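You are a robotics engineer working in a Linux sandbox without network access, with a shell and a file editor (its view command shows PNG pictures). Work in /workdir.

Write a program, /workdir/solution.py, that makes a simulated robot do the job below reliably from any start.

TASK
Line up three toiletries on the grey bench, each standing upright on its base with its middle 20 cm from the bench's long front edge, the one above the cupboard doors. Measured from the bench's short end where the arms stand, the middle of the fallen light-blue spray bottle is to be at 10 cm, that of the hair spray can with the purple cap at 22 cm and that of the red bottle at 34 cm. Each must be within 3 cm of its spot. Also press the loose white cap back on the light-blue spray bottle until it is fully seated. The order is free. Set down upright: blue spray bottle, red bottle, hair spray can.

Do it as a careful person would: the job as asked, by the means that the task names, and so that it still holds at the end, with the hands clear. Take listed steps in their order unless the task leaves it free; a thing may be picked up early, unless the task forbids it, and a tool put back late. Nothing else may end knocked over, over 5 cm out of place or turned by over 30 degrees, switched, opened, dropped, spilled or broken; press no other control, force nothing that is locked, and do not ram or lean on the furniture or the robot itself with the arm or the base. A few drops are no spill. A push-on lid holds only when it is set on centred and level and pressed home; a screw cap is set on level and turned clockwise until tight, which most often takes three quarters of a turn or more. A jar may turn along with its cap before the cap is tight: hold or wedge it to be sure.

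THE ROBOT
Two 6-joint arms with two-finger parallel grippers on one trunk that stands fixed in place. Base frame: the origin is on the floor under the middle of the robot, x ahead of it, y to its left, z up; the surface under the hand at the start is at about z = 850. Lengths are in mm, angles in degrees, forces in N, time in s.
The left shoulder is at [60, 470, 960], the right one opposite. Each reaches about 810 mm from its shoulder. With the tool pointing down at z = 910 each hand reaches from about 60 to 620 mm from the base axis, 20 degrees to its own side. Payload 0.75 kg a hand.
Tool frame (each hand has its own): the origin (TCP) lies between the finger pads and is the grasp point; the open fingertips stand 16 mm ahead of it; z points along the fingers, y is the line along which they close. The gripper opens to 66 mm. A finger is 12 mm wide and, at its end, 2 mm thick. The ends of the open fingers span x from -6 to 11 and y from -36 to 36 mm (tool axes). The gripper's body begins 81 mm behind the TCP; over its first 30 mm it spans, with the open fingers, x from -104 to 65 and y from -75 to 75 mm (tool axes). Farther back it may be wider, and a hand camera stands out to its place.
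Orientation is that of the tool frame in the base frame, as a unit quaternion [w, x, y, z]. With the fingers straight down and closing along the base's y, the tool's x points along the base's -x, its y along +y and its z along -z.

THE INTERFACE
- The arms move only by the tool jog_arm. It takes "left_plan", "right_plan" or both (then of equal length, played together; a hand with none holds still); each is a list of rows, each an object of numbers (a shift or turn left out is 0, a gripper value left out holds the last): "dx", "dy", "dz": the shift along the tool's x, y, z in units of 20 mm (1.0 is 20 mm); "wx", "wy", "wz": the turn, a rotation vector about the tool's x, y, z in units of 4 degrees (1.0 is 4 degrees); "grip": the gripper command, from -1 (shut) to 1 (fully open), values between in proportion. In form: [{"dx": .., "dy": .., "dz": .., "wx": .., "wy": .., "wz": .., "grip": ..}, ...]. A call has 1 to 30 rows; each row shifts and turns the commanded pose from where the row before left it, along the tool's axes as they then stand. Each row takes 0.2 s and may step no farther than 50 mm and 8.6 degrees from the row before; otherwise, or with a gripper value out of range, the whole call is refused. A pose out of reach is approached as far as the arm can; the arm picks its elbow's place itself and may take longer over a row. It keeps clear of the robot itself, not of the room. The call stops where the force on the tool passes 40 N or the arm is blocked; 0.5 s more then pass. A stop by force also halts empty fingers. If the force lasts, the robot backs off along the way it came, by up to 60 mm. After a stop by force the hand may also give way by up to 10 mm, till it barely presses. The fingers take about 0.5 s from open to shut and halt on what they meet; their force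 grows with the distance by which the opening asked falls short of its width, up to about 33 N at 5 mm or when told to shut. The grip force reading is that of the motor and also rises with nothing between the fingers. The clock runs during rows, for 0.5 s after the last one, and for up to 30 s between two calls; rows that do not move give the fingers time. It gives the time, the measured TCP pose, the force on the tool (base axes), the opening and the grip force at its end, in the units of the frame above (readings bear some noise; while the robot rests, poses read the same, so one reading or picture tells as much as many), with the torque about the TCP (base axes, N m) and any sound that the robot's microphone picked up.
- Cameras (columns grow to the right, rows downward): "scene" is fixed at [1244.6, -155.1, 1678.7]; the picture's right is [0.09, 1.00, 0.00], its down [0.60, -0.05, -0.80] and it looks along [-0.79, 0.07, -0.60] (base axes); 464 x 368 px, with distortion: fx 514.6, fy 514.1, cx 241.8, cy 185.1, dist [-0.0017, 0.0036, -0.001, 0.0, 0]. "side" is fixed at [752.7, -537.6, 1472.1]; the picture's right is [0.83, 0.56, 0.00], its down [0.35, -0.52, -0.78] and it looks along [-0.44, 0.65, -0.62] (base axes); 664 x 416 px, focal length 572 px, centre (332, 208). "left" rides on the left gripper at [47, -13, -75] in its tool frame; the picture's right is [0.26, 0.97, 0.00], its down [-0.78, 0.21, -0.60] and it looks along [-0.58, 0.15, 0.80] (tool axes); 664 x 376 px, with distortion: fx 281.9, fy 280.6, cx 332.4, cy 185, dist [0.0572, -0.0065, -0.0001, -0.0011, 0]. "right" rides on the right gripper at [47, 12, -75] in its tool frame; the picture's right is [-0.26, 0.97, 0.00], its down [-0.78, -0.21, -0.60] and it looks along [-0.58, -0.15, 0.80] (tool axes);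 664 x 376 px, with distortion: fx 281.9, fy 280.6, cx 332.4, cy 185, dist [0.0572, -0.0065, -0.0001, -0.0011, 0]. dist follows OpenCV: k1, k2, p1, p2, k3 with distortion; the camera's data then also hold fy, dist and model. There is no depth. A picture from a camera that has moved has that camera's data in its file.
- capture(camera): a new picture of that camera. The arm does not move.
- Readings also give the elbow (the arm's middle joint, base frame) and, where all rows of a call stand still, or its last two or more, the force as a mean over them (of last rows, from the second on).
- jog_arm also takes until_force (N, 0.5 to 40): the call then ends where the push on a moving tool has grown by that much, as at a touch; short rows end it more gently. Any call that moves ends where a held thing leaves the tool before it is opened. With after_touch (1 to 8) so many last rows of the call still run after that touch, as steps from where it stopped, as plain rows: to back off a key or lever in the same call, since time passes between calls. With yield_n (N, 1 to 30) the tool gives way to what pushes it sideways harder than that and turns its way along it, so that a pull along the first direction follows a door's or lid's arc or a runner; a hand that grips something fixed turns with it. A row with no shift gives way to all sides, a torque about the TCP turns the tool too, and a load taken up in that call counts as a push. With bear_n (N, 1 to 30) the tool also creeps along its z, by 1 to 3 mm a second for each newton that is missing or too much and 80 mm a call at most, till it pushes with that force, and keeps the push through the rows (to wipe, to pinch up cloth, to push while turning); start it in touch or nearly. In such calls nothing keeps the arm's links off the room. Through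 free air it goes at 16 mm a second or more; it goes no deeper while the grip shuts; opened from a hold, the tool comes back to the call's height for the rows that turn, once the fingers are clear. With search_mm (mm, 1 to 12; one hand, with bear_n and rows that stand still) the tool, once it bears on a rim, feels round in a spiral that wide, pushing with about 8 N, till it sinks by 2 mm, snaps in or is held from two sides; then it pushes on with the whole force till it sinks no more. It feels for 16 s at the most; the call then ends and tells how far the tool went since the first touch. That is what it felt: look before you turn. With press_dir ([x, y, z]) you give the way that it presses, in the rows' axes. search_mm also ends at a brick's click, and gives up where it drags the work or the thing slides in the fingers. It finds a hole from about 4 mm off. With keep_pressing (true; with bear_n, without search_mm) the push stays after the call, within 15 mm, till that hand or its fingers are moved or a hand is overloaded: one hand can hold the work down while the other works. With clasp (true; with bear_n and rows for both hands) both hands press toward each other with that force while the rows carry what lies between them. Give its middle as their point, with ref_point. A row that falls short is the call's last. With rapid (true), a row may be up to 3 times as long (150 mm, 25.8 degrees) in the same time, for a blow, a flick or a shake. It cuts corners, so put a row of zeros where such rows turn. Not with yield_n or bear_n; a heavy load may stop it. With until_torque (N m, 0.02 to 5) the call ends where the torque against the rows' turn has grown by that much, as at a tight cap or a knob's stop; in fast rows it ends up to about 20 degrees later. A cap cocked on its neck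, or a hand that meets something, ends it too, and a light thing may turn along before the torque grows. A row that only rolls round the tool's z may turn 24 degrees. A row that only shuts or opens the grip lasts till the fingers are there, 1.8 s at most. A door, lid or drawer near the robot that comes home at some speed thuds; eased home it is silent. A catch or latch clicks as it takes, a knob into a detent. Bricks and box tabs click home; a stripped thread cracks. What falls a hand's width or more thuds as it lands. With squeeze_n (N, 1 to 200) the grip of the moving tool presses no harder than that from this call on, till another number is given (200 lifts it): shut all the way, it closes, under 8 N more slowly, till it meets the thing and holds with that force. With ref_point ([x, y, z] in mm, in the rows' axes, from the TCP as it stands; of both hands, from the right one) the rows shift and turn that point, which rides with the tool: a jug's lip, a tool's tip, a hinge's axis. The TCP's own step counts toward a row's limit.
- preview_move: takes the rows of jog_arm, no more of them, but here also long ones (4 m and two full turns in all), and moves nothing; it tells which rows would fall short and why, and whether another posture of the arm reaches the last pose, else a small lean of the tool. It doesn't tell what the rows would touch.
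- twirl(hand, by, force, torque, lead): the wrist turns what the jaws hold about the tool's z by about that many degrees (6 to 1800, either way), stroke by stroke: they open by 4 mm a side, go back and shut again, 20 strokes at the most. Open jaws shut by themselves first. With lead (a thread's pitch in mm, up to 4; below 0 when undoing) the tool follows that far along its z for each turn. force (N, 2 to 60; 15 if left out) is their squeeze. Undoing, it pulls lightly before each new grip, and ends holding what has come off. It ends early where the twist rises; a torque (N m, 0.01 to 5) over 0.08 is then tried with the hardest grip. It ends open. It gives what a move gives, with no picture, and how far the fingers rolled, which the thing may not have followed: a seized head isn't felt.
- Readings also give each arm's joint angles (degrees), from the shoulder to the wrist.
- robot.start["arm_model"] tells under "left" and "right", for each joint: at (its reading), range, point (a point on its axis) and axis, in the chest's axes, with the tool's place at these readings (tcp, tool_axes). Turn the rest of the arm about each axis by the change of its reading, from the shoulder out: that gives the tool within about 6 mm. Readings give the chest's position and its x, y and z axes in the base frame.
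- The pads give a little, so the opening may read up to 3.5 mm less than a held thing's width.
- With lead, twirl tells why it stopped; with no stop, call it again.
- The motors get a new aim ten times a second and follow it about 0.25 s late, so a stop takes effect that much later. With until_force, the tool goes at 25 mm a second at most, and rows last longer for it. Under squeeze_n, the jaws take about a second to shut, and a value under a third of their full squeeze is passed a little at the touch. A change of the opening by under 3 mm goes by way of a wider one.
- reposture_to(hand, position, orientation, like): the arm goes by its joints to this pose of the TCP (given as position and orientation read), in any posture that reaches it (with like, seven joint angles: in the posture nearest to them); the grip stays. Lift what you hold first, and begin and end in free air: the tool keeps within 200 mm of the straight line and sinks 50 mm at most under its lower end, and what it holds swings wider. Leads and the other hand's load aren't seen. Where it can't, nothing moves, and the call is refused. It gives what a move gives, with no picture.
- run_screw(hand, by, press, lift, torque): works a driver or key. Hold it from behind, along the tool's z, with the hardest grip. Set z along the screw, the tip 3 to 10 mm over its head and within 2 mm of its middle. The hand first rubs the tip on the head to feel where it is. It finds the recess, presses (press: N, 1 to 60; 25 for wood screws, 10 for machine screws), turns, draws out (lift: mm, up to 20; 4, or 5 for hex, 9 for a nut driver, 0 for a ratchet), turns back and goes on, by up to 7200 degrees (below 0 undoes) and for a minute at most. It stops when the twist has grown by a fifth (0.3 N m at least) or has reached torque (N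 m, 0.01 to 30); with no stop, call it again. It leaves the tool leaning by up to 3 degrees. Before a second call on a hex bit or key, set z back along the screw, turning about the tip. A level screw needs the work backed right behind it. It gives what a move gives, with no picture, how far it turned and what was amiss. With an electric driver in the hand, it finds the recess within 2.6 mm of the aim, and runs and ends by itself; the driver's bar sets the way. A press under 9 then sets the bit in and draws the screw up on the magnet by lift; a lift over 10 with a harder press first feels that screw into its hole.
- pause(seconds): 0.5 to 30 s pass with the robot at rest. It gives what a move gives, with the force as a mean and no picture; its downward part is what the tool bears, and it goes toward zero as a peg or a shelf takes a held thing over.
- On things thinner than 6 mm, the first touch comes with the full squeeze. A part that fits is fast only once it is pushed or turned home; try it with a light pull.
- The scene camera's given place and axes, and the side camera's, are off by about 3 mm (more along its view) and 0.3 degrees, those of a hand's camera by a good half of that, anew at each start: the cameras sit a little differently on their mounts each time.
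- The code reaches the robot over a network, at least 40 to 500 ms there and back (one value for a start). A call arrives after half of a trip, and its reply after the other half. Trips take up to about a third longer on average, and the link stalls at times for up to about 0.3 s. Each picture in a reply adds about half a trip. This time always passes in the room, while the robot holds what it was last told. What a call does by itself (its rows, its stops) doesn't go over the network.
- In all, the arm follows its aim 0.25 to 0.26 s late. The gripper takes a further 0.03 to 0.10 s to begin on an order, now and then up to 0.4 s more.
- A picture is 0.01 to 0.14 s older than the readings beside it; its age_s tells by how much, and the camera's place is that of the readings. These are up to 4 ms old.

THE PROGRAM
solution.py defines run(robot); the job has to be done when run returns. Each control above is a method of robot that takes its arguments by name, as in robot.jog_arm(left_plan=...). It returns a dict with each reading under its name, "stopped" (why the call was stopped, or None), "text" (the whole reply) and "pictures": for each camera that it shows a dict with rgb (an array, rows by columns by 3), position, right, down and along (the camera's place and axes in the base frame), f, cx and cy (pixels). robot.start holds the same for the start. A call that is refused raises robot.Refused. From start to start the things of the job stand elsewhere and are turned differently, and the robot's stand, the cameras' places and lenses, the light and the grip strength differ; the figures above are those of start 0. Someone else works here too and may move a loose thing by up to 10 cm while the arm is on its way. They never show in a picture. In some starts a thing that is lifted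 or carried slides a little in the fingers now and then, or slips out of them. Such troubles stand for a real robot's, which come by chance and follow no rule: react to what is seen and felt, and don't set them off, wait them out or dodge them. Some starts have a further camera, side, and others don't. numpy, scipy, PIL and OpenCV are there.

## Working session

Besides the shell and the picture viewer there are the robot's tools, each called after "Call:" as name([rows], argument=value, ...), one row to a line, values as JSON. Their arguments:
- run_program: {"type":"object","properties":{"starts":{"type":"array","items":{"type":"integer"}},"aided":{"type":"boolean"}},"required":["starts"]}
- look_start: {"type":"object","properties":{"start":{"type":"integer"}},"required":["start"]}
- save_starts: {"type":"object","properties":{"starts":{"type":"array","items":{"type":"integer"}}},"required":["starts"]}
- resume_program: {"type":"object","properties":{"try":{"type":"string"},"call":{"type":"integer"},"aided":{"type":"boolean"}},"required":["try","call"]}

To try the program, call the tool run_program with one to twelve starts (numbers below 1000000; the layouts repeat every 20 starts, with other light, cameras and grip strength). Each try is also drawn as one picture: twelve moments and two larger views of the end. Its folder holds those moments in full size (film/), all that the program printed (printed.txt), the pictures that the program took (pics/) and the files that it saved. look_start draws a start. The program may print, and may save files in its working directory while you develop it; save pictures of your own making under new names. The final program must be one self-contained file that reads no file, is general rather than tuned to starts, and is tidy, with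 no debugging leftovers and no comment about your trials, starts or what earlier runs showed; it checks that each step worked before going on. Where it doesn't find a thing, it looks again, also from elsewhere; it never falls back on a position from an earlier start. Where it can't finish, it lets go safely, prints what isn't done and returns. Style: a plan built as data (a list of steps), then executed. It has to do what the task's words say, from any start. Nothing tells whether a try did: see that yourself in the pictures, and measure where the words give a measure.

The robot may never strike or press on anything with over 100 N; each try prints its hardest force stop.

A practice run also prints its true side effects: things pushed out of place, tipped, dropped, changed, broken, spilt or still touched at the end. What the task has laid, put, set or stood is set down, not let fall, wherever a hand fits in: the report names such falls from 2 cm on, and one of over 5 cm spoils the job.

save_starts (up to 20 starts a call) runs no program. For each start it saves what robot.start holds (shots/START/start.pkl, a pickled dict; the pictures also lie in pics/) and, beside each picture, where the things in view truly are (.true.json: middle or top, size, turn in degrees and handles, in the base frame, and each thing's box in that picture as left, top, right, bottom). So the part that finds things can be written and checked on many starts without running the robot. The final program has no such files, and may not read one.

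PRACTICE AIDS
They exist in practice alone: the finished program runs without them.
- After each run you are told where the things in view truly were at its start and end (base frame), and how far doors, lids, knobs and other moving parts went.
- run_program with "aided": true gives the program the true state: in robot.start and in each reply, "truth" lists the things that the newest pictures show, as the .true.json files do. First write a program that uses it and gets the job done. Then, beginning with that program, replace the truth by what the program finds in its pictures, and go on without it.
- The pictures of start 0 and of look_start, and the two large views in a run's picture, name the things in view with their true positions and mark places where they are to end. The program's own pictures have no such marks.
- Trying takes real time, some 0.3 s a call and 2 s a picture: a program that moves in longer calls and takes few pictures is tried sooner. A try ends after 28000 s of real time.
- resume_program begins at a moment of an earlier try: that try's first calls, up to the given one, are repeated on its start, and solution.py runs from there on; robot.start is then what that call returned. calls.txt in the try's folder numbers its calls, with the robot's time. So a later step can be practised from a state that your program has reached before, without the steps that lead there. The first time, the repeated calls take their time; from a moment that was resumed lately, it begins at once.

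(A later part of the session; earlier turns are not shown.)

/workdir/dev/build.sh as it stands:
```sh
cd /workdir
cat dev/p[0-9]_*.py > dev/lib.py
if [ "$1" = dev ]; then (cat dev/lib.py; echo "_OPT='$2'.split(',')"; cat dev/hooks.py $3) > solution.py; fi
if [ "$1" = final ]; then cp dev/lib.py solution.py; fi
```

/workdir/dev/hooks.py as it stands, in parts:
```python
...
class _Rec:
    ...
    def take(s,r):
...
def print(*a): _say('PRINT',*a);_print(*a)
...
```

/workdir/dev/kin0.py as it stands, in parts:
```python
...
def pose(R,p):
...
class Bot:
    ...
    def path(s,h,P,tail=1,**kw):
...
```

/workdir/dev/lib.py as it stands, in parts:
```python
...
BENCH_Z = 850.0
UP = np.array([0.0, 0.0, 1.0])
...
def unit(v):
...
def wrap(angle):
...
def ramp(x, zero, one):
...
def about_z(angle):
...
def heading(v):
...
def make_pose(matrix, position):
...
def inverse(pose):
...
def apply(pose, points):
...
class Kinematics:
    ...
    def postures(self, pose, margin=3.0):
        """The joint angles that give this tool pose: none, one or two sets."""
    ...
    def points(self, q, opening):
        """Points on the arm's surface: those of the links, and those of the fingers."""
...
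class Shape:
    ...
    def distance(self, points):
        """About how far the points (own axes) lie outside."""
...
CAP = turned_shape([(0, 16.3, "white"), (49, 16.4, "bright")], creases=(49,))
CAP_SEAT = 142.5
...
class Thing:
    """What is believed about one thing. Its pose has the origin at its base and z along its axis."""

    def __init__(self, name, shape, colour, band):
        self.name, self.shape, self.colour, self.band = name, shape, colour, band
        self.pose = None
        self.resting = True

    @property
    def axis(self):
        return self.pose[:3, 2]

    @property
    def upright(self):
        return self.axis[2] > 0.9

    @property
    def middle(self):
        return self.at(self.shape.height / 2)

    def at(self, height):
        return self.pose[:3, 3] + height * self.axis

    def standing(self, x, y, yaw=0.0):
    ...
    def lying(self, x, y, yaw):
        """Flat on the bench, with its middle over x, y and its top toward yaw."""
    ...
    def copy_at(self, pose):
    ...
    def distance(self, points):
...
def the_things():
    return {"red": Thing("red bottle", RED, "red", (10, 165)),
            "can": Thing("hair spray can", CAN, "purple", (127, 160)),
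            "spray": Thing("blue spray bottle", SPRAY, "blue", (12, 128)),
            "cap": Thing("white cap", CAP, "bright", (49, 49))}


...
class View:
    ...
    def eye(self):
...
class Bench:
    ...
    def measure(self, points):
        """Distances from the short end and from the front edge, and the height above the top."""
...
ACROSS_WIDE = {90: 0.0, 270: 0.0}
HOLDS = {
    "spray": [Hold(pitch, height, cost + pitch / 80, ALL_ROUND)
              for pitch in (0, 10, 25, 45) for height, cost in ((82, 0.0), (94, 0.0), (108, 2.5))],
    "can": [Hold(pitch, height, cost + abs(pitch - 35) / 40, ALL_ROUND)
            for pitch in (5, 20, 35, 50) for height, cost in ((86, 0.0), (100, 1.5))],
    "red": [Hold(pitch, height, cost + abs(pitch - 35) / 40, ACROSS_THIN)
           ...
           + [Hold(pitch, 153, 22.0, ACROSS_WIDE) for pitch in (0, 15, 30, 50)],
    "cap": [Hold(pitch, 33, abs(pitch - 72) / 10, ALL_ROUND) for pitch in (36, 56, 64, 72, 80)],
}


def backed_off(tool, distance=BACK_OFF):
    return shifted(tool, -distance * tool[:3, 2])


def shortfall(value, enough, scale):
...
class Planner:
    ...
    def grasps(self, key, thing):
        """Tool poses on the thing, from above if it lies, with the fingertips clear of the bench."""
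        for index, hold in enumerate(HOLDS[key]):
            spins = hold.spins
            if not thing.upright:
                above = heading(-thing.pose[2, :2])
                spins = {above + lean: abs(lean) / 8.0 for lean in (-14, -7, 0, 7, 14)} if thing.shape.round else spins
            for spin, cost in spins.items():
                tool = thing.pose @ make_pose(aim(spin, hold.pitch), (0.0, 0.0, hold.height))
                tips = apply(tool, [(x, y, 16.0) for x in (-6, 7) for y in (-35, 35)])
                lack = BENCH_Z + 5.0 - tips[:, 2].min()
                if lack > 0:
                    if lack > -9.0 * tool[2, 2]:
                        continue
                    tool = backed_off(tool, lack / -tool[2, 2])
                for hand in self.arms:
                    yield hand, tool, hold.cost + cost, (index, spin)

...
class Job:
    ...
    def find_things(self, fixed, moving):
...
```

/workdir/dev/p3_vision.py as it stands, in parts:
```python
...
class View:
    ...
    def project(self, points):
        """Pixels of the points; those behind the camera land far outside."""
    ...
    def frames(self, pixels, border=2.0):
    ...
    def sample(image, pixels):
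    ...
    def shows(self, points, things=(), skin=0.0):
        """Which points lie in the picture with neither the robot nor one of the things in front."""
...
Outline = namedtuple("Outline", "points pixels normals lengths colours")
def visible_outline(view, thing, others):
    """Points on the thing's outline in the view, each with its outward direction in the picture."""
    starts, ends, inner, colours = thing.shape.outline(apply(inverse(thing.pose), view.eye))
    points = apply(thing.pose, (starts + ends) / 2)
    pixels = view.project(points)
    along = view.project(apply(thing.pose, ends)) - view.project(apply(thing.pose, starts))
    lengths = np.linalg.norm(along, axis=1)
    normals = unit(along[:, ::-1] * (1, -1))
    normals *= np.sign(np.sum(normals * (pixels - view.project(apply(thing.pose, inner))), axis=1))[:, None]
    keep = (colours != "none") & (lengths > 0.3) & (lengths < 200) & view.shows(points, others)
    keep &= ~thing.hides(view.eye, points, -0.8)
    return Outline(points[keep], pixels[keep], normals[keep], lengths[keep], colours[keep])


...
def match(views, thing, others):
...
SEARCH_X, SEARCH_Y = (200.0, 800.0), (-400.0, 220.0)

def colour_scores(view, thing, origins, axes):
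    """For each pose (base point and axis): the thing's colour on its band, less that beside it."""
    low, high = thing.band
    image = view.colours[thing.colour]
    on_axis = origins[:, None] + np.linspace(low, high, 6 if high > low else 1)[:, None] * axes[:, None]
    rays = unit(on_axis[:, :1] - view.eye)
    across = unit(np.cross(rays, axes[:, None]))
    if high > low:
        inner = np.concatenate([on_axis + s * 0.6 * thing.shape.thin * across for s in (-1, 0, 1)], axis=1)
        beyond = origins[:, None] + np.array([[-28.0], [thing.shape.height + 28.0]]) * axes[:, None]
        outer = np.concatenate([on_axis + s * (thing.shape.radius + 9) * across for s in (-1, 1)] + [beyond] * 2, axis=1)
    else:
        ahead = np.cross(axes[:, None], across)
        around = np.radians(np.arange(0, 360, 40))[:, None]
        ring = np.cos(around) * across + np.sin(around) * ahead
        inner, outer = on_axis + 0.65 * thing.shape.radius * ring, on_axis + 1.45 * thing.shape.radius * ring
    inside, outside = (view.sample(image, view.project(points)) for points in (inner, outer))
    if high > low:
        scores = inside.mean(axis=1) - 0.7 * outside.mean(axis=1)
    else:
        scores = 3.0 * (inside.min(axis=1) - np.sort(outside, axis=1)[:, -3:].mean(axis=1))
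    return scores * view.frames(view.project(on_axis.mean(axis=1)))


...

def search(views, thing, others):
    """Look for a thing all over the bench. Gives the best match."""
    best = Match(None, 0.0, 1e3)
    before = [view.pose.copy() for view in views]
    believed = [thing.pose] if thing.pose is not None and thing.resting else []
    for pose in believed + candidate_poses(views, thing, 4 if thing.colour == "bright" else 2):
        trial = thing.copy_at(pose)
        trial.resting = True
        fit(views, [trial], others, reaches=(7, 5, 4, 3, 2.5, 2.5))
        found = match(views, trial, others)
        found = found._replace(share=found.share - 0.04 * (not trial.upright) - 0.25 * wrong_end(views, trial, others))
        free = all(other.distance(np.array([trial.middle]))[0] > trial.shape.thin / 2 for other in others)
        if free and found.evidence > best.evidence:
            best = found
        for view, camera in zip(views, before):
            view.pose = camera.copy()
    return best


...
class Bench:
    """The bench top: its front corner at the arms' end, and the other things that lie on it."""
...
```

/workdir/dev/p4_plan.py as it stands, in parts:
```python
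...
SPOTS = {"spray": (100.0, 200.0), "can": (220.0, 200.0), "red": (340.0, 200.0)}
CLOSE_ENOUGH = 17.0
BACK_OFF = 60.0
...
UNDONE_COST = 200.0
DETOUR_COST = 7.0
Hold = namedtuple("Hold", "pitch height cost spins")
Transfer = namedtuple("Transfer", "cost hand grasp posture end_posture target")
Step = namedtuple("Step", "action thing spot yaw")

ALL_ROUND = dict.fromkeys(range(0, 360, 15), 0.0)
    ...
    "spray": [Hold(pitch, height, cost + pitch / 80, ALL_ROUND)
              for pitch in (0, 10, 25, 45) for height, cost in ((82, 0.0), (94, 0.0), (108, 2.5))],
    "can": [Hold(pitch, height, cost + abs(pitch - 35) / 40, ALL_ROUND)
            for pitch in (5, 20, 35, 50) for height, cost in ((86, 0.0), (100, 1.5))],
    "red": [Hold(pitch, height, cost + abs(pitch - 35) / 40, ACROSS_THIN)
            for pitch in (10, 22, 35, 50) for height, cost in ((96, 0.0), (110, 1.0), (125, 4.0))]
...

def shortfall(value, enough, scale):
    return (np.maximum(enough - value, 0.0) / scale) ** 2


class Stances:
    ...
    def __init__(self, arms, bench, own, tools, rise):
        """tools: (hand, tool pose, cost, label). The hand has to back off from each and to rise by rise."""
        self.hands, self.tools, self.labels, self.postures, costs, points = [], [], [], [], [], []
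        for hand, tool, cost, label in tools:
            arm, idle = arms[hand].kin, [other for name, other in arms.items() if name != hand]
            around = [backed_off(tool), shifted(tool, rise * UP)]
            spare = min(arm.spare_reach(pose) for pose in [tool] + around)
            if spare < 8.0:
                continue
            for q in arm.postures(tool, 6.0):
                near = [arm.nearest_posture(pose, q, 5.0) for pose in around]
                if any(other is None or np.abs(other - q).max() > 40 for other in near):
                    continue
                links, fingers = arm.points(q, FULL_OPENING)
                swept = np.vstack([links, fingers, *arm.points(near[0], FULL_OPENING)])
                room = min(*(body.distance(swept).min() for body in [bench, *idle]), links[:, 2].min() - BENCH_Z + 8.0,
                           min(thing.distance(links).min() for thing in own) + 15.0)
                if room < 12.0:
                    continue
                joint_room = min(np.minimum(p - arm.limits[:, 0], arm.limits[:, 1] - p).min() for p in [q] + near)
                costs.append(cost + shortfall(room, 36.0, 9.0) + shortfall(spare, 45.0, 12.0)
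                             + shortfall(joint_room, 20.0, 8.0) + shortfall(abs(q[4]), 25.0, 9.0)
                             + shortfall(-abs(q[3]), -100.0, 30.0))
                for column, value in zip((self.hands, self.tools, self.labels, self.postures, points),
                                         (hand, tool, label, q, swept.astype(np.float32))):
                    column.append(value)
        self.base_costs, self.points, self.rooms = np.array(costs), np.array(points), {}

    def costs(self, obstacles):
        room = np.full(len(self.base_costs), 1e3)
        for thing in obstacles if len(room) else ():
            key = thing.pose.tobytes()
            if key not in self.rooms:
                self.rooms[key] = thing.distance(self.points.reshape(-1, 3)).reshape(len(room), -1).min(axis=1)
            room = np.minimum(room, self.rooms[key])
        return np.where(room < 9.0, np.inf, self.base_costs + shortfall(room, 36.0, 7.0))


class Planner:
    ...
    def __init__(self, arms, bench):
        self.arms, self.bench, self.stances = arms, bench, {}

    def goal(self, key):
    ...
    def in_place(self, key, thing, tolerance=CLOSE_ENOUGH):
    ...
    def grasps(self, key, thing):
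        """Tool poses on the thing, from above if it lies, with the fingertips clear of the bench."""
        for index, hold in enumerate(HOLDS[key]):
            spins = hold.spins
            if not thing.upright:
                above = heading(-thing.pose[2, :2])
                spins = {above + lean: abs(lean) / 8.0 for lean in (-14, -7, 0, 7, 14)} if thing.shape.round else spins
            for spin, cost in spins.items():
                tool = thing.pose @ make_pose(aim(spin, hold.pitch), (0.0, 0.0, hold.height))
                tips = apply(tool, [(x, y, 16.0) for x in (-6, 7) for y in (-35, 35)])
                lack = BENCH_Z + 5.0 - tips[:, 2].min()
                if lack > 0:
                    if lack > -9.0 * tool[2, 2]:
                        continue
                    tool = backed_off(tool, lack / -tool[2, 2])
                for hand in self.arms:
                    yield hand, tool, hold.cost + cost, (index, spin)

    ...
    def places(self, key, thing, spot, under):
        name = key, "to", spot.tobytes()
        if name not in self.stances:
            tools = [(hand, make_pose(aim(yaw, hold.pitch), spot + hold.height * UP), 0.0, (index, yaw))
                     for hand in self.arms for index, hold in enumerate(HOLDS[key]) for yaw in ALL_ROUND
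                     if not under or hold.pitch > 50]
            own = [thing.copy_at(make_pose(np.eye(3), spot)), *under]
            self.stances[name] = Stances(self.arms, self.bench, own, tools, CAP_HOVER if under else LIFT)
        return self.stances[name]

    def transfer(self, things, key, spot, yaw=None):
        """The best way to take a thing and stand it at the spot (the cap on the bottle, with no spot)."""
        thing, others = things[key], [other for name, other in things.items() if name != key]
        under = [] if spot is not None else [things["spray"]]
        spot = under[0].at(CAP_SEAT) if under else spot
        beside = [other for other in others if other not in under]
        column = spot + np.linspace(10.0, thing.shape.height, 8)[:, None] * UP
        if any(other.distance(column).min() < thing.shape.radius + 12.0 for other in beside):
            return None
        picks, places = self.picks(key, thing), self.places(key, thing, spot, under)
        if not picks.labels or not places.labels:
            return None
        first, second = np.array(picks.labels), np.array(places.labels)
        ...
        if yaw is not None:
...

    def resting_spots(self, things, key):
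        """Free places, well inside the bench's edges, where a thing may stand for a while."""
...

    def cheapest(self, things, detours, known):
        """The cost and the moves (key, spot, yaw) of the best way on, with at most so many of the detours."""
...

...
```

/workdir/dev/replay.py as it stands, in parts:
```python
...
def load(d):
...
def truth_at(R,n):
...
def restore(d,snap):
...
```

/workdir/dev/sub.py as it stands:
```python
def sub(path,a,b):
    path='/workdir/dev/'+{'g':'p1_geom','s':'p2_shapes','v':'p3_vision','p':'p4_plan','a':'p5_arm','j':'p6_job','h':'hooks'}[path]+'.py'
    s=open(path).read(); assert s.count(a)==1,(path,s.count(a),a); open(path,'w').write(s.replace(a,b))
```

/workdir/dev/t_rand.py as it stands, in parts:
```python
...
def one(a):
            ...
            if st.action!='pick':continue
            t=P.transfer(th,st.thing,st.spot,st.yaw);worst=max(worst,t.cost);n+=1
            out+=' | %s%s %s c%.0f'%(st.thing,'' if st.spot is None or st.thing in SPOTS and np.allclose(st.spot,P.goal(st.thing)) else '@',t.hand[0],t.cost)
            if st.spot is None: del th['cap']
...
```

```bash
cd /workdir/dev && cp -r /workdir/dev /tmp/dev_backup_a && python - <<'E'
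from sub import sub
s=open('p4_plan.py').read()
a=s.index('    def transfer(self, things, key')
b=s.index('    def resting_spots(')
s=s[:a]+'''    def pairs(self, move, picks, places):
        """The picks and places that are one and the same grasp, with the wrist's swing and the thing's turn."""
        name = id(picks), id(places), move.yaw
        if name not in self.cache:
            first, second = picks.labels, places.labels
            i, j = np.nonzero((first[:, :1] == second[:, 0]) & (picks.hands[:, None] == places.hands))
            yaws = second[j, 1] - first[i, 1]
            wanted = yaws if move.yaw is None else 0.0 if move.lying else move.yaw
            keep = np.abs(wrap(2 * (yaws - wanted))) < (2 if move.lying else 16)
            i, j, yaws = i[keep], j[keep], yaws[keep]
            swing = np.abs(picks.postures[i] - places.postures[j])[:, [3, 5]].max(axis=1)
            self.cache[name] = i, j, (swing / 90.0) ** 2, yaws
        return self.cache[name]

    def transfer(self, things, move):
        """The best way to make the move, or None."""
        thing, others = things[move.thing], [other for key, other in things.items() if key != move.thing]
        picks = self.picks(move.thing, thing)
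        pick_costs = picks.costs(others)
        if not np.isfinite(pick_costs).any():
            return None
        under = [things["spray"]] if move.spot is None else []
        after = thing.copy_at(under[0].pose @ make_pose(np.eye(3), CAP_SEAT * UP)) if under else moved(thing, move)
        beside = [other for other in others if other not in under]
        if any(other.distance(after.spine).min() < thing.shape.radius + 12.0 for other in beside):
            return None
        base = after.at(0.0)
        places = self.picks(move.thing, after) if move.lying else self.places(move.thing, thing, base, under)
        i, j, swing, yaws = self.pairs(move, picks, places)
        costs = pick_costs[i] + places.costs(beside)[j] + swing
        if not np.isfinite(costs).any():
            return None
        best = np.argmin(costs)
        i, j = i[best], j[best]
        return Transfer(costs[best], picks.hands[i], inverse(thing.pose) @ picks.tools[i], picks.postures[i],
                        places.postures[j], after.pose if move.lying else make_pose(about_z(yaws[best]), base))

'''+s[b:]
a=s.index('    def cheapest(')
s=s[:a]+'''    def detours(self, things):
        """Moves that make room, or that put a thing where it is easier to take."""
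        for key, thing in things.items():
            spots = self.resting_spots(things, key)
            yield from (Move(key, spot, yaw) for spot in spots
                        for yaw in ([None] if thing.shape.round else range(0, 180, 30)))
            for spot in [] if thing.upright else [*spots[:3], self.bench.spot(*MIDDLE_OF_ROW)]:
                for yaw in range(0, 360, 45):
                    move = Move(key, spot, yaw, lying=True)
                    spine = moved(thing, move).spine
                    if min(self.bench.measure(spine)[:, :2].min(), self.bench.distance(spine).min()) > 45.0:
                        yield move

    def cheapest(self, things, detours, count, known):
        """The cost and the moves of the best way on, with at most so many of the detours."""
        state = count, *(thing.pose.round(1).tobytes() for thing in things.values())
        if state in known:
            return known[state]
        undone = [key for key, thing in things.items() if not self.in_place(key, thing)]
        moves = [(Move(key, self.goal(key)), 0) for key in undone if key != "cap"]
        if "cap" in undone and "spray" not in undone:
            moves.append((Move("cap"), 0))
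        if undone and count:
            moves += [(move, 1) for move in detours
                      if move.thing in things and not (move.lying and things[move.thing].upright)]
        best = UNDONE_COST * len(undone), []
        for move, detour in moves:
            transfer = detour * DETOUR_COST < best[0] and self.transfer(things, move)
            if not transfer or transfer.cost + detour * DETOUR_COST >= best[0]:
                continue
            after = {key: moved(thing, move) if key == move.thing else thing for key, thing in things.items()
                     if key != move.thing or move.spot is not None}
            cost, rest = self.cheapest(after, detours, count - detour, known)
            cost += transfer.cost + detour * DETOUR_COST
            if cost < best[0]:
                best = cost, [move] + rest
        known[state] = best
        return best

    def plan(self, things):
        """The steps that are left to do, as far as a way is found."""
        self.cache.clear()
        cost, moves = self.cheapest(things, [], 0, {})
        detours = list(self.detours(things))
        if cost > 3 * DETOUR_COST:
            cost, moves = self.cheapest(things, [move for move in detours if not move.lying], 1, {})
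        if cost > 9 * DETOUR_COST:
            cost, moves = self.cheapest(things, detours, 2, {})
        return [Step(action, move) for move in moves
                for action in (("pick", "press_on", "check_cap") if move.spot is None
                               else ("pick", "set_down", "check_place"))]


'''
open('p4_plan.py','w').write(s)
sub('p','''Step = namedtuple("Step", "action thing spot yaw")
''','''Move = namedtuple("Move", "thing spot yaw lying", defaults=(None, None, False))  # no spot: the cap goes on
Step = namedtuple("Step", "action move")
''')
sub('p','''CLOSE_ENOUGH = 17.0''','''MIDDLE_OF_ROW = (160.0, 200.0)
CLOSE_ENOUGH = 17.0''')
sub('p','''def shortfall(value''','''def moved(thing, move):
    return thing.copy_at((thing.lying if move.lying else thing.standing)(*move.spot[:2], move.yaw or 0.0))


def shortfall(value''')
sub('p','''for height, cost in ((82, 0.0), (94, 0.0), (108, 2.5))],''','''for height, cost in ((82, 0.0), (94, 0.0), (108, 2.5))]
             + [Hold(pitch, height, 3.0 + abs(pitch) / 20, ALL_ROUND)
                for pitch in (-45, -30, -15, 0, 25) for height in (50, 72)],''')
sub('p','''for height, cost in ((86, 0.0), (100, 1.5))],''','''for height, cost in ((86, 0.0), (100, 1.5))]
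           + [Hold(pitch, height, 4.0, ALL_ROUND) for pitch in (-40, -20, 0) for height in (60, 86)],''')
sub('p','''        self.hands, self.tools, self.labels, self.postures, costs, points = [], [], [], [], [], []
''','''        hands, self.tools, labels, postures, costs, points = [], [], [], [], [], [np.empty((0, 3))]
''')
sub('p','''                for column, value in zip((self.hands, self.tools, self.labels, self.postures, points),
                                         (hand, tool, label, q, swept.astype(np.float32))):
                    column.append(value)
        self.base_costs, self.points, self.rooms = np.array(costs), np.array(points), {}
''','''                for column, value in zip((hands, self.tools, labels, postures, points),
                                         (hand, tool, label, q, swept[swept[:, 2] < BENCH_Z + 230.0])):
                    column.append(value)
        self.hands, self.base_costs, self.rooms = np.array(hands, str), np.array(costs), {}
        self.labels, self.postures = np.reshape(labels, (-1, 2)), np.reshape(postures, (-1, 6))
        self.points = np.vstack(points).astype(np.float32)
        self.owners = np.repeat(np.arange(len(costs)), [len(some) for some in points[1:]])

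    def room(self, thing):
        """How far each stance keeps from the thing, where that is near."""
        name = thing.name, thing.pose.tobytes()
        if name not in self.rooms:
            ends, margin = np.array([thing.at(0.0), thing.at(thing.shape.height)]), thing.shape.radius + 36.0
            near = np.all((self.points > ends.min(axis=0) - margin) & (self.points < ends.max(axis=0) + margin), axis=1)
            self.rooms[name] = np.full(len(self.base_costs), 1e3)
            np.minimum.at(self.rooms[name], self.owners[near], thing.distance(self.points[near]))
        return self.rooms[name]
''')
sub('p','''        room = np.full(len(self.base_costs), 1e3)
        for thing in obstacles if len(room) else ():
            key = thing.pose.tobytes()
            if key not in self.rooms:
                self.rooms[key] = thing.distance(self.points.reshape(-1, 3)).reshape(len(room), -1).min(axis=1)
            room = np.minimum(room, self.rooms[key])
''','''        room = np.min([self.room(thing) for thing in obstacles], axis=0)
''')
s=open('p4_plan.py').read().replace('self.stances','self.cache');open('p4_plan.py','w').write(s)
sub('p','''            spins = hold.spins
            if not thing.upright:
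                above = heading(-thing.pose[2, :2])
''','''            spins = hold.spins if hold.pitch >= 0 else {}
            if not thing.upright:
                above = round(heading(-thing.pose[2, :2]))
''')
sub('p','''                     if not under or hold.pitch > 50]''','''                     if hold.pitch >= (50 if under else 0) and hold.height > min(80, thing.shape.height / 2)]''')
sub('s','''    def at(self, height):''','''    @property
    def spine(self):
        return self.at(np.linspace(10.0, self.shape.height, 8)[:, None])

    def at(self, height):''')
t=open('t_rand.py').read()
t=t.replace("t=P.transfer(th,st.thing,st.spot,st.yaw)","st=st.move;t=P.transfer(th,st)").replace("else '@',t.hand","else '@'+'L'*st.lying,t.hand")
open('t_rand.py','w').write(t)
E
bash build.sh; export OMP_NUM_THREADS=1; cat > /tmp/q.py <<'E'
import sys;sys.path.insert(0,'/workdir/dev')
from t_rand import *
cases=eval(sys.argv[1])
with Pool(2) as Q:
    for r in Q.imap(one,cases): print(r[0],r[1],'%.0fs'%r[4],r[5],flush=True)
E
time python /tmp/q.py "[('b',i) for i in (4,9,15,21,25,29,59)]+[('rb',i) for i in (28,39,49,56,57)]"
```

```text
('b', 4) True 11s spray(229,225,-8) | cap@ r c4 | spray@L r c15 | red l c7 | spray r c10 | can l c1 | cap r c3
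('b', 9) True 10s spray(224,276,9) | red@ l c0 | spray@L r c23 | red r c28 | spray r c38 | can l c1 | cap r c15
('b', 15) True 14s spray(234,178,52) | cap@ r c3 | spray@L r c8 | red r c7 | can r c1 | spray r c2 | cap r c1
('b', 21) True 12s spray(175,277,-104) | red r c8 | spray@L r c18 | cap@ r c4 | spray r c2 | can l c1 | cap r c2
('b', 25) True 10s spray(251,205,43) | cap@ r c16 | spray@L r c12 | red r c6 | spray r c4 | can l c1 | cap r c3
('b', 29) True 10s spray(229,177,-173) | can@ r c0 | spray@ r c3 | red r c28 | can r c0 | spray r c0 | cap r c15
('b', 59) True 13s spray(80,249,42) | red r c18 | spray@L r c27 | cap@ r c1 | spray r c1 | cap r c0 | can l c1
('rb', 28) True 9s spray(227,259,11) | can@ l c0 | spray@L r c14 | spray r c11 | can l c0 | cap r c17
('rb', 39) False 9s spray(80,243,54) | can l c1
('rb', 49) True 8s spray(233,201,40) | can@ l c0 | spray@L r c18 | spray r c12 | can l c1 | cap r c15
('rb', 56) True 8s spray(263,189,-99) | red@ r c6 | can@ l c0 | spray r c15 | red r c5 | can l c0 | cap r c13
('rb', 57) True 10s spray(151,258,121) | spray@L r c21 | cap@ r c6 | spray r c6 | cap r c6 | can l c1
real	1m8.730s
user	2m10.133s
sys	0m0.738s
```

```bash
cd /workdir/dev && python - <<'E'
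from sub import sub
sub('p','''(108, 2.5))]
             + [Hold(pitch, height, 3.0 + abs(pitch) / 20, ALL_ROUND)
                for pitch in (-45, -30, -15, 0, 25) for height in (50, 72)],''','''(108, 2.5))],''')
sub('p','''(100, 1.5))]
           + [Hold(pitch, height, 4.0, ALL_ROUND) for pitch in (-40, -20, 0) for height in (60, 86)],''','''(100, 1.5))],''')
sub('p','''for pitch in (36, 56, 64, 72, 80)],
}
''','''for pitch in (36, 56, 64, 72, 80)],
}
# Further holds for a lying thing, good only for laying it down elsewhere.
SHIFTING_HOLDS = {key: [Hold(pitch, height, 3.0 + abs(pitch) / 20, spins)
                        for pitch in (-45, -30, -15, 0, 25) for height in heights]
                  for key, heights, spins in (("spray", (50, 72, 112), ALL_ROUND), ("can", (60, 90), ALL_ROUND),
                                              ("red", (40,), ACROSS_WIDE), ("cap", (25,), ALL_ROUND))}
''')
sub('p','''        for index, hold in enumerate(HOLDS[key]):
            spins = hold.spins if hold.pitch >= 0 else {}
''','''        for index, hold in enumerate(HOLDS[key] + ([] if thing.upright else SHIFTING_HOLDS[key])):
            spins = hold.spins
''')
sub('p','''if hold.pitch >= (50 if under else 0) and hold.height > min(80, thing.shape.height / 2)]''','''if not under or hold.pitch > 50]''')
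E
bash build.sh; export OMP_NUM_THREADS=1; cp /tmp/q.py t_case.py; time python t_rand.py 40 - bC bR bK
```

```text
- done 40 of 40 worst cost pct [12. 16. 18.] moves 4.95 time [ 7.5 12.4]
bC done 39 of 40 worst cost pct [16. 17. 19.] moves 5.0 time [ 6.3 13.7]
    7 can(196,93,-44) spray(169,141,-45) | red r c2
Still running in the background as job /tmp/bash_jobs.1000/c428479b9a37 (pid 4504).
```

```bash
cd /workdir/dev && cat /tmp/bash_jobs.1000/c428479b9a37/stdout | tail -n +4; python - <<'E'
from sub import sub
# ---- vision: lying cap
sub('v','''    return Outline(points[keep], pixels[keep], normals[keep], lengths[keep], colours[keep])
''','''    colours = colours if thing.upright else np.where(colours == "bright", "white", colours)
    return Outline(points[keep], pixels[keep], normals[keep], lengths[keep], colours[keep])
''')
s=open('p3_vision.py').read()
a=s.index('def colour_scores(');b=s.index('def search(')
s=s[:a]+'''def colour_scores(view, thing, origins, axis):
    """For each base point: the thing's colour on its band, less that beside it. A standing cap shows by its top."""
    by_top = thing.shape is CAP and axis[2] > 0.9
    on_axis = origins[:, None] + np.outer([thing.shape.height] if by_top else np.linspace(*thing.band, 6), axis)
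    across = unit(np.cross(on_axis[:, :1] - view.eye, axis))
    if by_top:
        around = np.radians(np.arange(0, 360, 40))[:, None]
        ring = thing.shape.radius * (np.cos(around) * across + np.sin(around) * np.cross(axis, across))
        inner, outer = on_axis + 0.65 * ring, on_axis + 1.45 * ring
    else:
        inner = np.concatenate([on_axis + s * 0.6 * thing.shape.thin * across for s in (-1, 0, 1)], axis=1)
        beyond = origins[:, None] + np.outer([-28.0, thing.shape.height + 28.0], axis)
        beside = [on_axis + s * (thing.shape.radius + 9) * across for s in (-1, 1)]
        outer = np.concatenate(beside + [beyond] * 2, axis=1)
    inside, outside = (view.sample(view.colours[thing.colour], view.project(points)) for points in (inner, outer))
    if thing.shape is CAP:
        inside = inside.min(axis=1) if by_top else inside.mean(axis=1)
        scores = 3.0 * (inside - np.sort(outside, axis=1)[:, -3:].mean(axis=1))
    else:
        scores = inside.mean(axis=1) - 0.7 * outside.mean(axis=1)
    return scores * view.frames(view.project(on_axis.mean(axis=1)))


def candidate_poses(views, thing, lying):
    """The likeliest ways for the thing to stand, or to lie, on the bench, from its colour alone: (score, pose)."""
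    stride, yaws = (8.0, np.arange(0, 360, 15)) if lying else (4.0, [0])
    x, y = (v.ravel() for v in np.meshgrid(np.arange(*SEARCH_X, stride), np.arange(*SEARCH_Y, stride)))
    scores = np.zeros((len(yaws), len(x)))
    for view in views:
        spread = cv2.dilate(view.colours[thing.colour], np.ones((5, 5)))
        for row, yaw in zip(scores, yaws):
            base = thing.lying(0, 0, yaw) if lying else thing.standing(0, 0)
            origins = np.column_stack([x, y, np.zeros(len(x))]) + base[:3, 3]
            near = view.sample(spread, view.project(origins + np.mean(thing.band) * base[:3, 2])) > 0.3
            if near.any():
                row[near] += np.maximum(colour_scores(view, thing, origins[near], base[:3, 2]), 0.0)
    found = []
    for _ in range(4 if thing.shape is CAP else 2):
        turn, place = np.unravel_index(np.argmax(scores), scores.shape)
        if scores[turn, place] < 0.15:
            break
        turns = (0, 180) if lying else [0] if thing.shape.round else range(0, 180, 30)
        found += [(scores[turn, place], (thing.lying if lying else thing.standing)(x[place], y[place], yaws[turn] + more))
                  for more in turns]
        scores[:, np.hypot(x - x[place], y - y[place]) < 30] = 0.0
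    return found


def neck_contrast(views, thing, others, heights):
    """How much brighter than beside it the pictures are at these heights on the thing's axis."""
    neck, found = np.array([thing.at(height) for height in heights]), []
    for view in views:
        across = 24.0 * unit(np.cross(neck - view.eye, thing.axis))
        middle, left, right = (view.sample(view.colours["bright"], view.project(neck + s * across)) for s in (0, 1, -1))
        found += list((middle - np.maximum(left, right))[view.shows(neck, [thing, *others], skin=14.0)])
    return np.mean(found) if found else 0.05


def end_shading(views, thing, others, height):
    """How unevenly shaded one end of the cap is; the open end is much more so than the closed one."""
    around = np.radians(np.arange(0, 360, 20))
    disc = apply(thing.pose, [(r * math.cos(a), r * math.sin(a), height) for r in (5.0, 11.0) for a in around])
    outward, found = unit(thing.at(height) - thing.middle), [(0.08, 5.0)]
    for view in views:
        toward = view.eye - thing.at(height)
        width = 2 * thing.shape.radius * view.focal[0] * (toward @ outward) / (toward @ toward)
        if width > 7.0 and view.shows(disc, others).all():
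            shade = view.sample(view.rgb, view.project(disc)).mean(axis=1)
            found.append((shade.std() / shade.mean(), width))
    return np.average(np.array(found)[:, 0], weights=np.array(found)[:, 1])


def wrong_end(views, thing, others):
    """Toward 1 where the pictures show the thing's top at its base, toward 0 where they show it in place."""
    if thing.colour == "blue":
        top, base = (neck_contrast(views, thing, others, heights) for heights in ((150, 158, 174), (-12, -20, -34)))
        return ramp(top - base, 0.15, -0.15)
    if thing.shape is CAP and not thing.upright:
        top, base = (end_shading(views, thing, others, height) for height in (thing.shape.height, 0.0))
        return ramp(base - top, 0.05, -0.05)
    return 0.0


'''+s[b:]
open('p3_vision.py','w').write(s)
sub('v','''def search(views, thing, others):
    """Look for a thing all over the bench. Gives the best match."""''','''def search(views, thing, others, postures=(False, True)):
    """Look for a thing all over the bench, standing or lying as the postures say. Gives the best match."""''')
sub('v','''    for pose in believed + candidate_poses(views, thing, 4 if thing.colour == "bright" else 2):
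''','''    candidates = [one for lying in postures for one in candidate_poses(views, thing, lying)]
    least = (0.25 if thing.shape is CAP else 0.6) * max((score for score, _ in candidates), default=0.0)
    for pose in believed + [pose for score, pose in candidates if score > least]:
''')
sub('s','"bright", (49, 49))','"bright", (8, 41))')
E
cat /tmp/bash_jobs.1000/c428479b9a37/rc; cat > t_cap.py <<'E'
import sys,glob;sys.path.insert(0,'/workdir/dev')
from replay import *
from multiprocessing import Pool
def one(d):
    R=load(d);out=[]
    S=[s for s in R['snaps'] if s['name']=='find_things']
    for i,s in enumerate(S[:4]):
        for ns in (0,1):
            job,_=restore(d,s);T=truth_at(R,s['n'])['cap'];cap=job.things['cap'];cap.pose=None
            if ns: job.fixed=['scene']
            job.bench=Bench((270,80),0);del job.things['cap']
            V=[job.view(c) for c in job.fixed],[job.view(h) for h in job.arms]
            job.find_things(*V);V=V[0]+V[1];o=list(job.things.values())
            l=f"{d[4:]} {i} ns{ns} tilt{T['tilt']}"
            for post in (False,True):
                m=search(V,cap,o,(post,))
                if m.pose is None: l+=' | none';continue
                c=cap.copy_at(m.pose);l+=' | e%.0f sh%.2f len%.0f'%(np.linalg.norm(c.middle-T['c']),m.share,m.length)
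                if post: l+=' head%.0f top%.3f base%.3f'%(heading(c.axis),end_shading(V,c,o,49.),end_shading(V,c,o,0.))
            out.append(l)
    return out
if __name__=='__main__':
    ds=sorted(p.split('/')[-1] for a in sys.argv[1:] for p in glob.glob(f'/workdir/runs/{a}*'))
    with Pool(2) as P:
        for o in P.imap(one,ds): print('\n'.join(o),flush=True)
E
```

```text
bR done 13 of 40 worst cost pct [15. 25. 33.] moves 4.9 time [12.9 22.4]
    0 red(301,93,0) spray(252,190,-31) | cap@ r c1 | spray r c6 | cap r c0 | can l c3
    3 red(362,52,-173) spray(208,171,-71) | cap@ r c0 | spray r c2 | cap r c0 | can l c1
    4 red(312,114,-46) spray(229,225,-8) | cap@ r c4 | spray@L r c15 | spray r c8 | can l c1 | cap r c3
    5 red(305,64,84) spray(150,157,138) | spray r c6 | can l c1 | cap r c15
    6 red(251,72,179) spray(169,242,74) | spray@ r c6 | can l c2 | spray l c0 | cap r c13
    7 red(453,56,-73) spray(169,141,-45) | cap@ r c1 | spray r c2 | cap r c0 | can l c1
    8 red(252,47,38) spray(183,293,140) | spray@ r c5 | can l c0 | spray l c0 | cap r c17
    9 red(416,55,-6) spray(224,276,9) | can@ l c0 | spray@L r c21 | spray r c12 | can l c1 | cap r c15
    10 red(371,85,121) spray(211,214,-61) | cap@ r c2 | spray r c1 | can l c1 | cap r c0
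    15 red(380,59,-56) spray(234,178,52) | cap@ r c3 | spray@L r c8 | can r c1 | spray r c2 | cap r c1
    16 red(292,89,58) spray(98,227,33) | can@ l c0 | cap@ r c25 | spray r c0 | cap r c2 | can l c1
    17 red(331,44,-60) spray(216,194,-142) | cap@ r c6 | spray r c10 | can l c1 | cap r c0cat: /tmp/bash_jobs.1000/c428479b9a37/rc: No such file or directory
```

```bash
cd /workdir/dev && tail -n +17 /tmp/bash_jobs.1000/c428479b9a37/stdout | cut -c1-150; bash build.sh; export OMP_NUM_THREADS=1; time python t_cap.py 012
```

```text
bK done 26 of 40 worst cost pct [17. 21. 28.] moves 5.6 time [17.9 25.2]
    1 spray(58,207,51) cap(149,293,152) | red r c8 | can r c0 | spray r c0
    6 spray(169,242,74) cap(82,248,-42) | red r c35 | spray@ r c14 | cap@L r c19 | can r c0 | spray r c0
    14 spray(191,255,-107) cap(45,311,22) | red l c10 | can@ l c0 | spray r c3 | can l c0
    15 spray(234,178,52) cap(183,291,-56) | spray@L r c8 | red r c7 | can r c1 | spray r c2
    18 spray(203,158,-94) cap(178,325,-18) | can@ r c0 | red r c4 | spray r c4 | can l c0
    20 spray(94,209,25) cap(182,228,-110) | red r c16 | spray r c1 | spray@ r c2 | cap@L r c8 | can r c0 | spray r c0
    21 spray(175,277,-104) cap(85,267,-15) | red r c8 | spray r c11 | can l c1
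    24 spray(83,203,-154) cap(130,287,-70) | red l c7 | can l c0 | spray r c2
    25 spray(251,205,43) cap(121,207,-29) | cap@L r c20 | spray@L r c12 | red r c6 | spray r c4 | can l c1
    26 spray(105,197,24) cap(164,293,72) | can@ r c0 | red r c4 | can@ r c0 | spray r c1 | can l c1
    29 spray(229,177,-173) cap(107,251,7) | can@ l c0 | spray r c3 | red@ l c2 | red r c10 | can l c1
    33 spray(88,173,-33) cap(73,283,17) | can@ r c0 | red r c2 | can r c1 | spray r c3
start1 0 ns0 tilt0 | e2 sh0.92 len348 | e16 sh0.48 len318 head-163 top0.080 base0.108
start1 0 ns1 tilt0 | e5 sh0.94 len216 | e483 sh0.20 len155 head0 top0.071 base0.276
start1 1 ns0 tilt90 | e284 sh0.19 len303 | e3 sh0.77 len393 head142 top0.080 base0.080
start1 1 ns1 tilt90 | e46 sh0.18 len269 | e2 sh0.77 len278 head141 top0.080 base0.080
start1 2 ns0 tilt90 | e283 sh0.28 len162 | e3 sh0.78 len365 head142 top0.079 base0.080
start1 2 ns1 tilt90 | e284 sh0.28 len162 | e2 sh0.78 len249 head142 top0.078 base0.080
start1 3 ns0 tilt90 | e25 sh0.29 len453 | e3 sh0.73 len432 head-39 top0.080 base0.072
start1 3 ns1 tilt90 | e10 sh0.35 len311 | e2 sh0.79 len291 head141 top0.072 base0.080
start10 0 ns0 tilt0 | e5 sh0.93 len440 | e9 sh0.37 len424 head40 top0.104 base0.136
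start10 0 ns1 tilt0 | e6 sh0.93 len350 | e15 sh0.32 len307 head156 top0.080 base0.087
start10 1 ns0 tilt89 | e93 sh0.22 len218 | e4 sh0.75 len252 head165 top0.080 base0.069
start10 1 ns1 tilt89 | e12 sh0.53 len195 | e22 sh0.51 len153 head165 top0.080 base0.128
start10 2 ns0 tilt89 | e14 sh0.35 len232 | e4 sh0.74 len194 head165 top0.080 base0.073
start10 2 ns1 tilt89 | e20 sh0.46 len145 | e23 sh0.46 len99 head166 top0.080 base0.137
start10 3 ns0 tilt89 | e22 sh0.31 len238 | e3 sh0.75 len199 head-16 top0.080 base0.080
start10 3 ns1 tilt89 | e97 sh0.33 len133 | e121 sh0.31 len207 head-99 top0.080 base0.136
start12 0 ns0 tilt0 | e1 sh0.93 len414 | e121 sh0.37 len253 head75 top0.024 base0.080
start12 0 ns1 tilt0 | e4 sh0.93 len310 | e19 sh0.41 len255 head27 top0.080 base0.205
start12 1 ns0 tilt90 | e16 sh0.25 len420 | e5 sh0.84 len381 head147 top0.080 base0.160
start12 1 ns1 tilt90 | e23 sh0.26 len300 | e5 sh0.73 len297 head147 top0.080 base0.080
start12 2 ns0 tilt90 | e23 sh0.21 len398 | e4 sh0.86 len375 head148 top0.084 base0.166
start12 2 ns1 tilt90 | e33 sh0.27 len278 | e5 sh0.74 len292 head148 top0.094 base0.080
start12 3 ns0 tilt90 | e319 sh0.30 len59 | e4 sh0.84 len401 head148 top0.080 base0.162
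start12 3 ns1 tilt90 | e20 sh0.30 len324 | e6 sh0.76 len290 head-33 top0.080 base0.080
start15 0 ns0 tilt0 | e2 sh0.94 len496 | e12 sh0.36 len434 head-71 top0.065 base0.108
start15 0 ns1 tilt0 | e2 sh0.94 len369 | e16 sh0.36 len341 head143 top0.080 base0.134
start15 1 ns0 tilt180 | e374 sh0.19 len192 | e171 sh0.37 len423 head74 top0.025 base0.080
start15 1 ns1 tilt180 | e374 sh0.19 len192 | e173 sh0.40 len313 head74 top0.035 base0.080
start15 2 ns0 tilt180 | e430 sh0.14 len371 | e413 sh0.33 len187 head-67 top0.044 base0.080
start15 2 ns1 tilt180 | e430 sh0.14 len373 | e413 sh0.32 len187 head-67 top0.043 base0.080
start15 3 ns0 tilt180 | e373 sh0.32 len150 | e323 sh0.20 len280 head-51 top0.080 base0.161
start15 3 ns1 tilt180 | e369 sh0.31 len150 | e274 sh0.24 len166 head-65 top0.059 base0.124
start3 0 ns0 tilt0 | e2 sh0.93 len503 | e440 sh0.06 len10 head-48 top0.080 base0.080
start3 0 ns1 tilt0 | e5 sh0.92 len397 | e10 sh0.43 len305 head149 top0.080 base0.155
start3 1 ns0 tilt90 | e13 sh0.36 len524 | e4 sh0.87 len492 head156 top0.100 base0.204
start3 1 ns1 tilt90 | e12 sh0.44 len401 | e3 sh0.87 len371 head156 top0.100 base0.200
start3 2 ns0 tilt90 | e13 sh0.46 len520 | e4 sh0.89 len486 head156 top0.086 base0.199
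start3 2 ns1 tilt90 | e13 sh0.58 len396 | e4 sh0.89 len365 head156 top0.085 base0.198
start3 3 ns0 tilt90 | e311 sh0.43 len355 | e4 sh0.88 len411 head156 top0.080 base0.208
start3 3 ns1 tilt90 | e13 sh0.34 len392 | e3 sh0.89 len358 head156 top0.080 base0.203
start6 0 ns0 tilt0 | e3 sh0.93 len495 | e23 sh0.40 len406 head-1 top0.080 base0.065
start6 0 ns1 tilt0 | e1 sh0.91 len370 | e16 sh0.39 len292 head-15 top0.056 base0.115
start6 1 ns0 tilt0 | e2 sh0.92 len403 | e291 sh0.14 len206 head-27 top0.080 base0.121
start6 1 ns1 tilt0 | e3 sh0.90 len278 | e281 sh-0.12 len61 head26 top0.080 base0.080
start6 2 ns0 tilt0 | e3 sh0.92 len456 | e118 sh0.36 len404 head-110 top0.080 base0.135
start6 2 ns1 tilt0 | e3 sh0.90 len330 | e116 sh0.40 len314 head-97 top0.080 base0.080
start6 3 ns0 tilt0 | e2 sh0.94 len500 | e114 sh0.29 len349 head-124 top0.080 base0.081
start6 3 ns1 tilt0 | e3 sh0.93 len373 | e113 sh0.40 len232 head57 top0.080 base0.080
real	1m56.716s
user	3m46.536s
sys	0m3.040s
```

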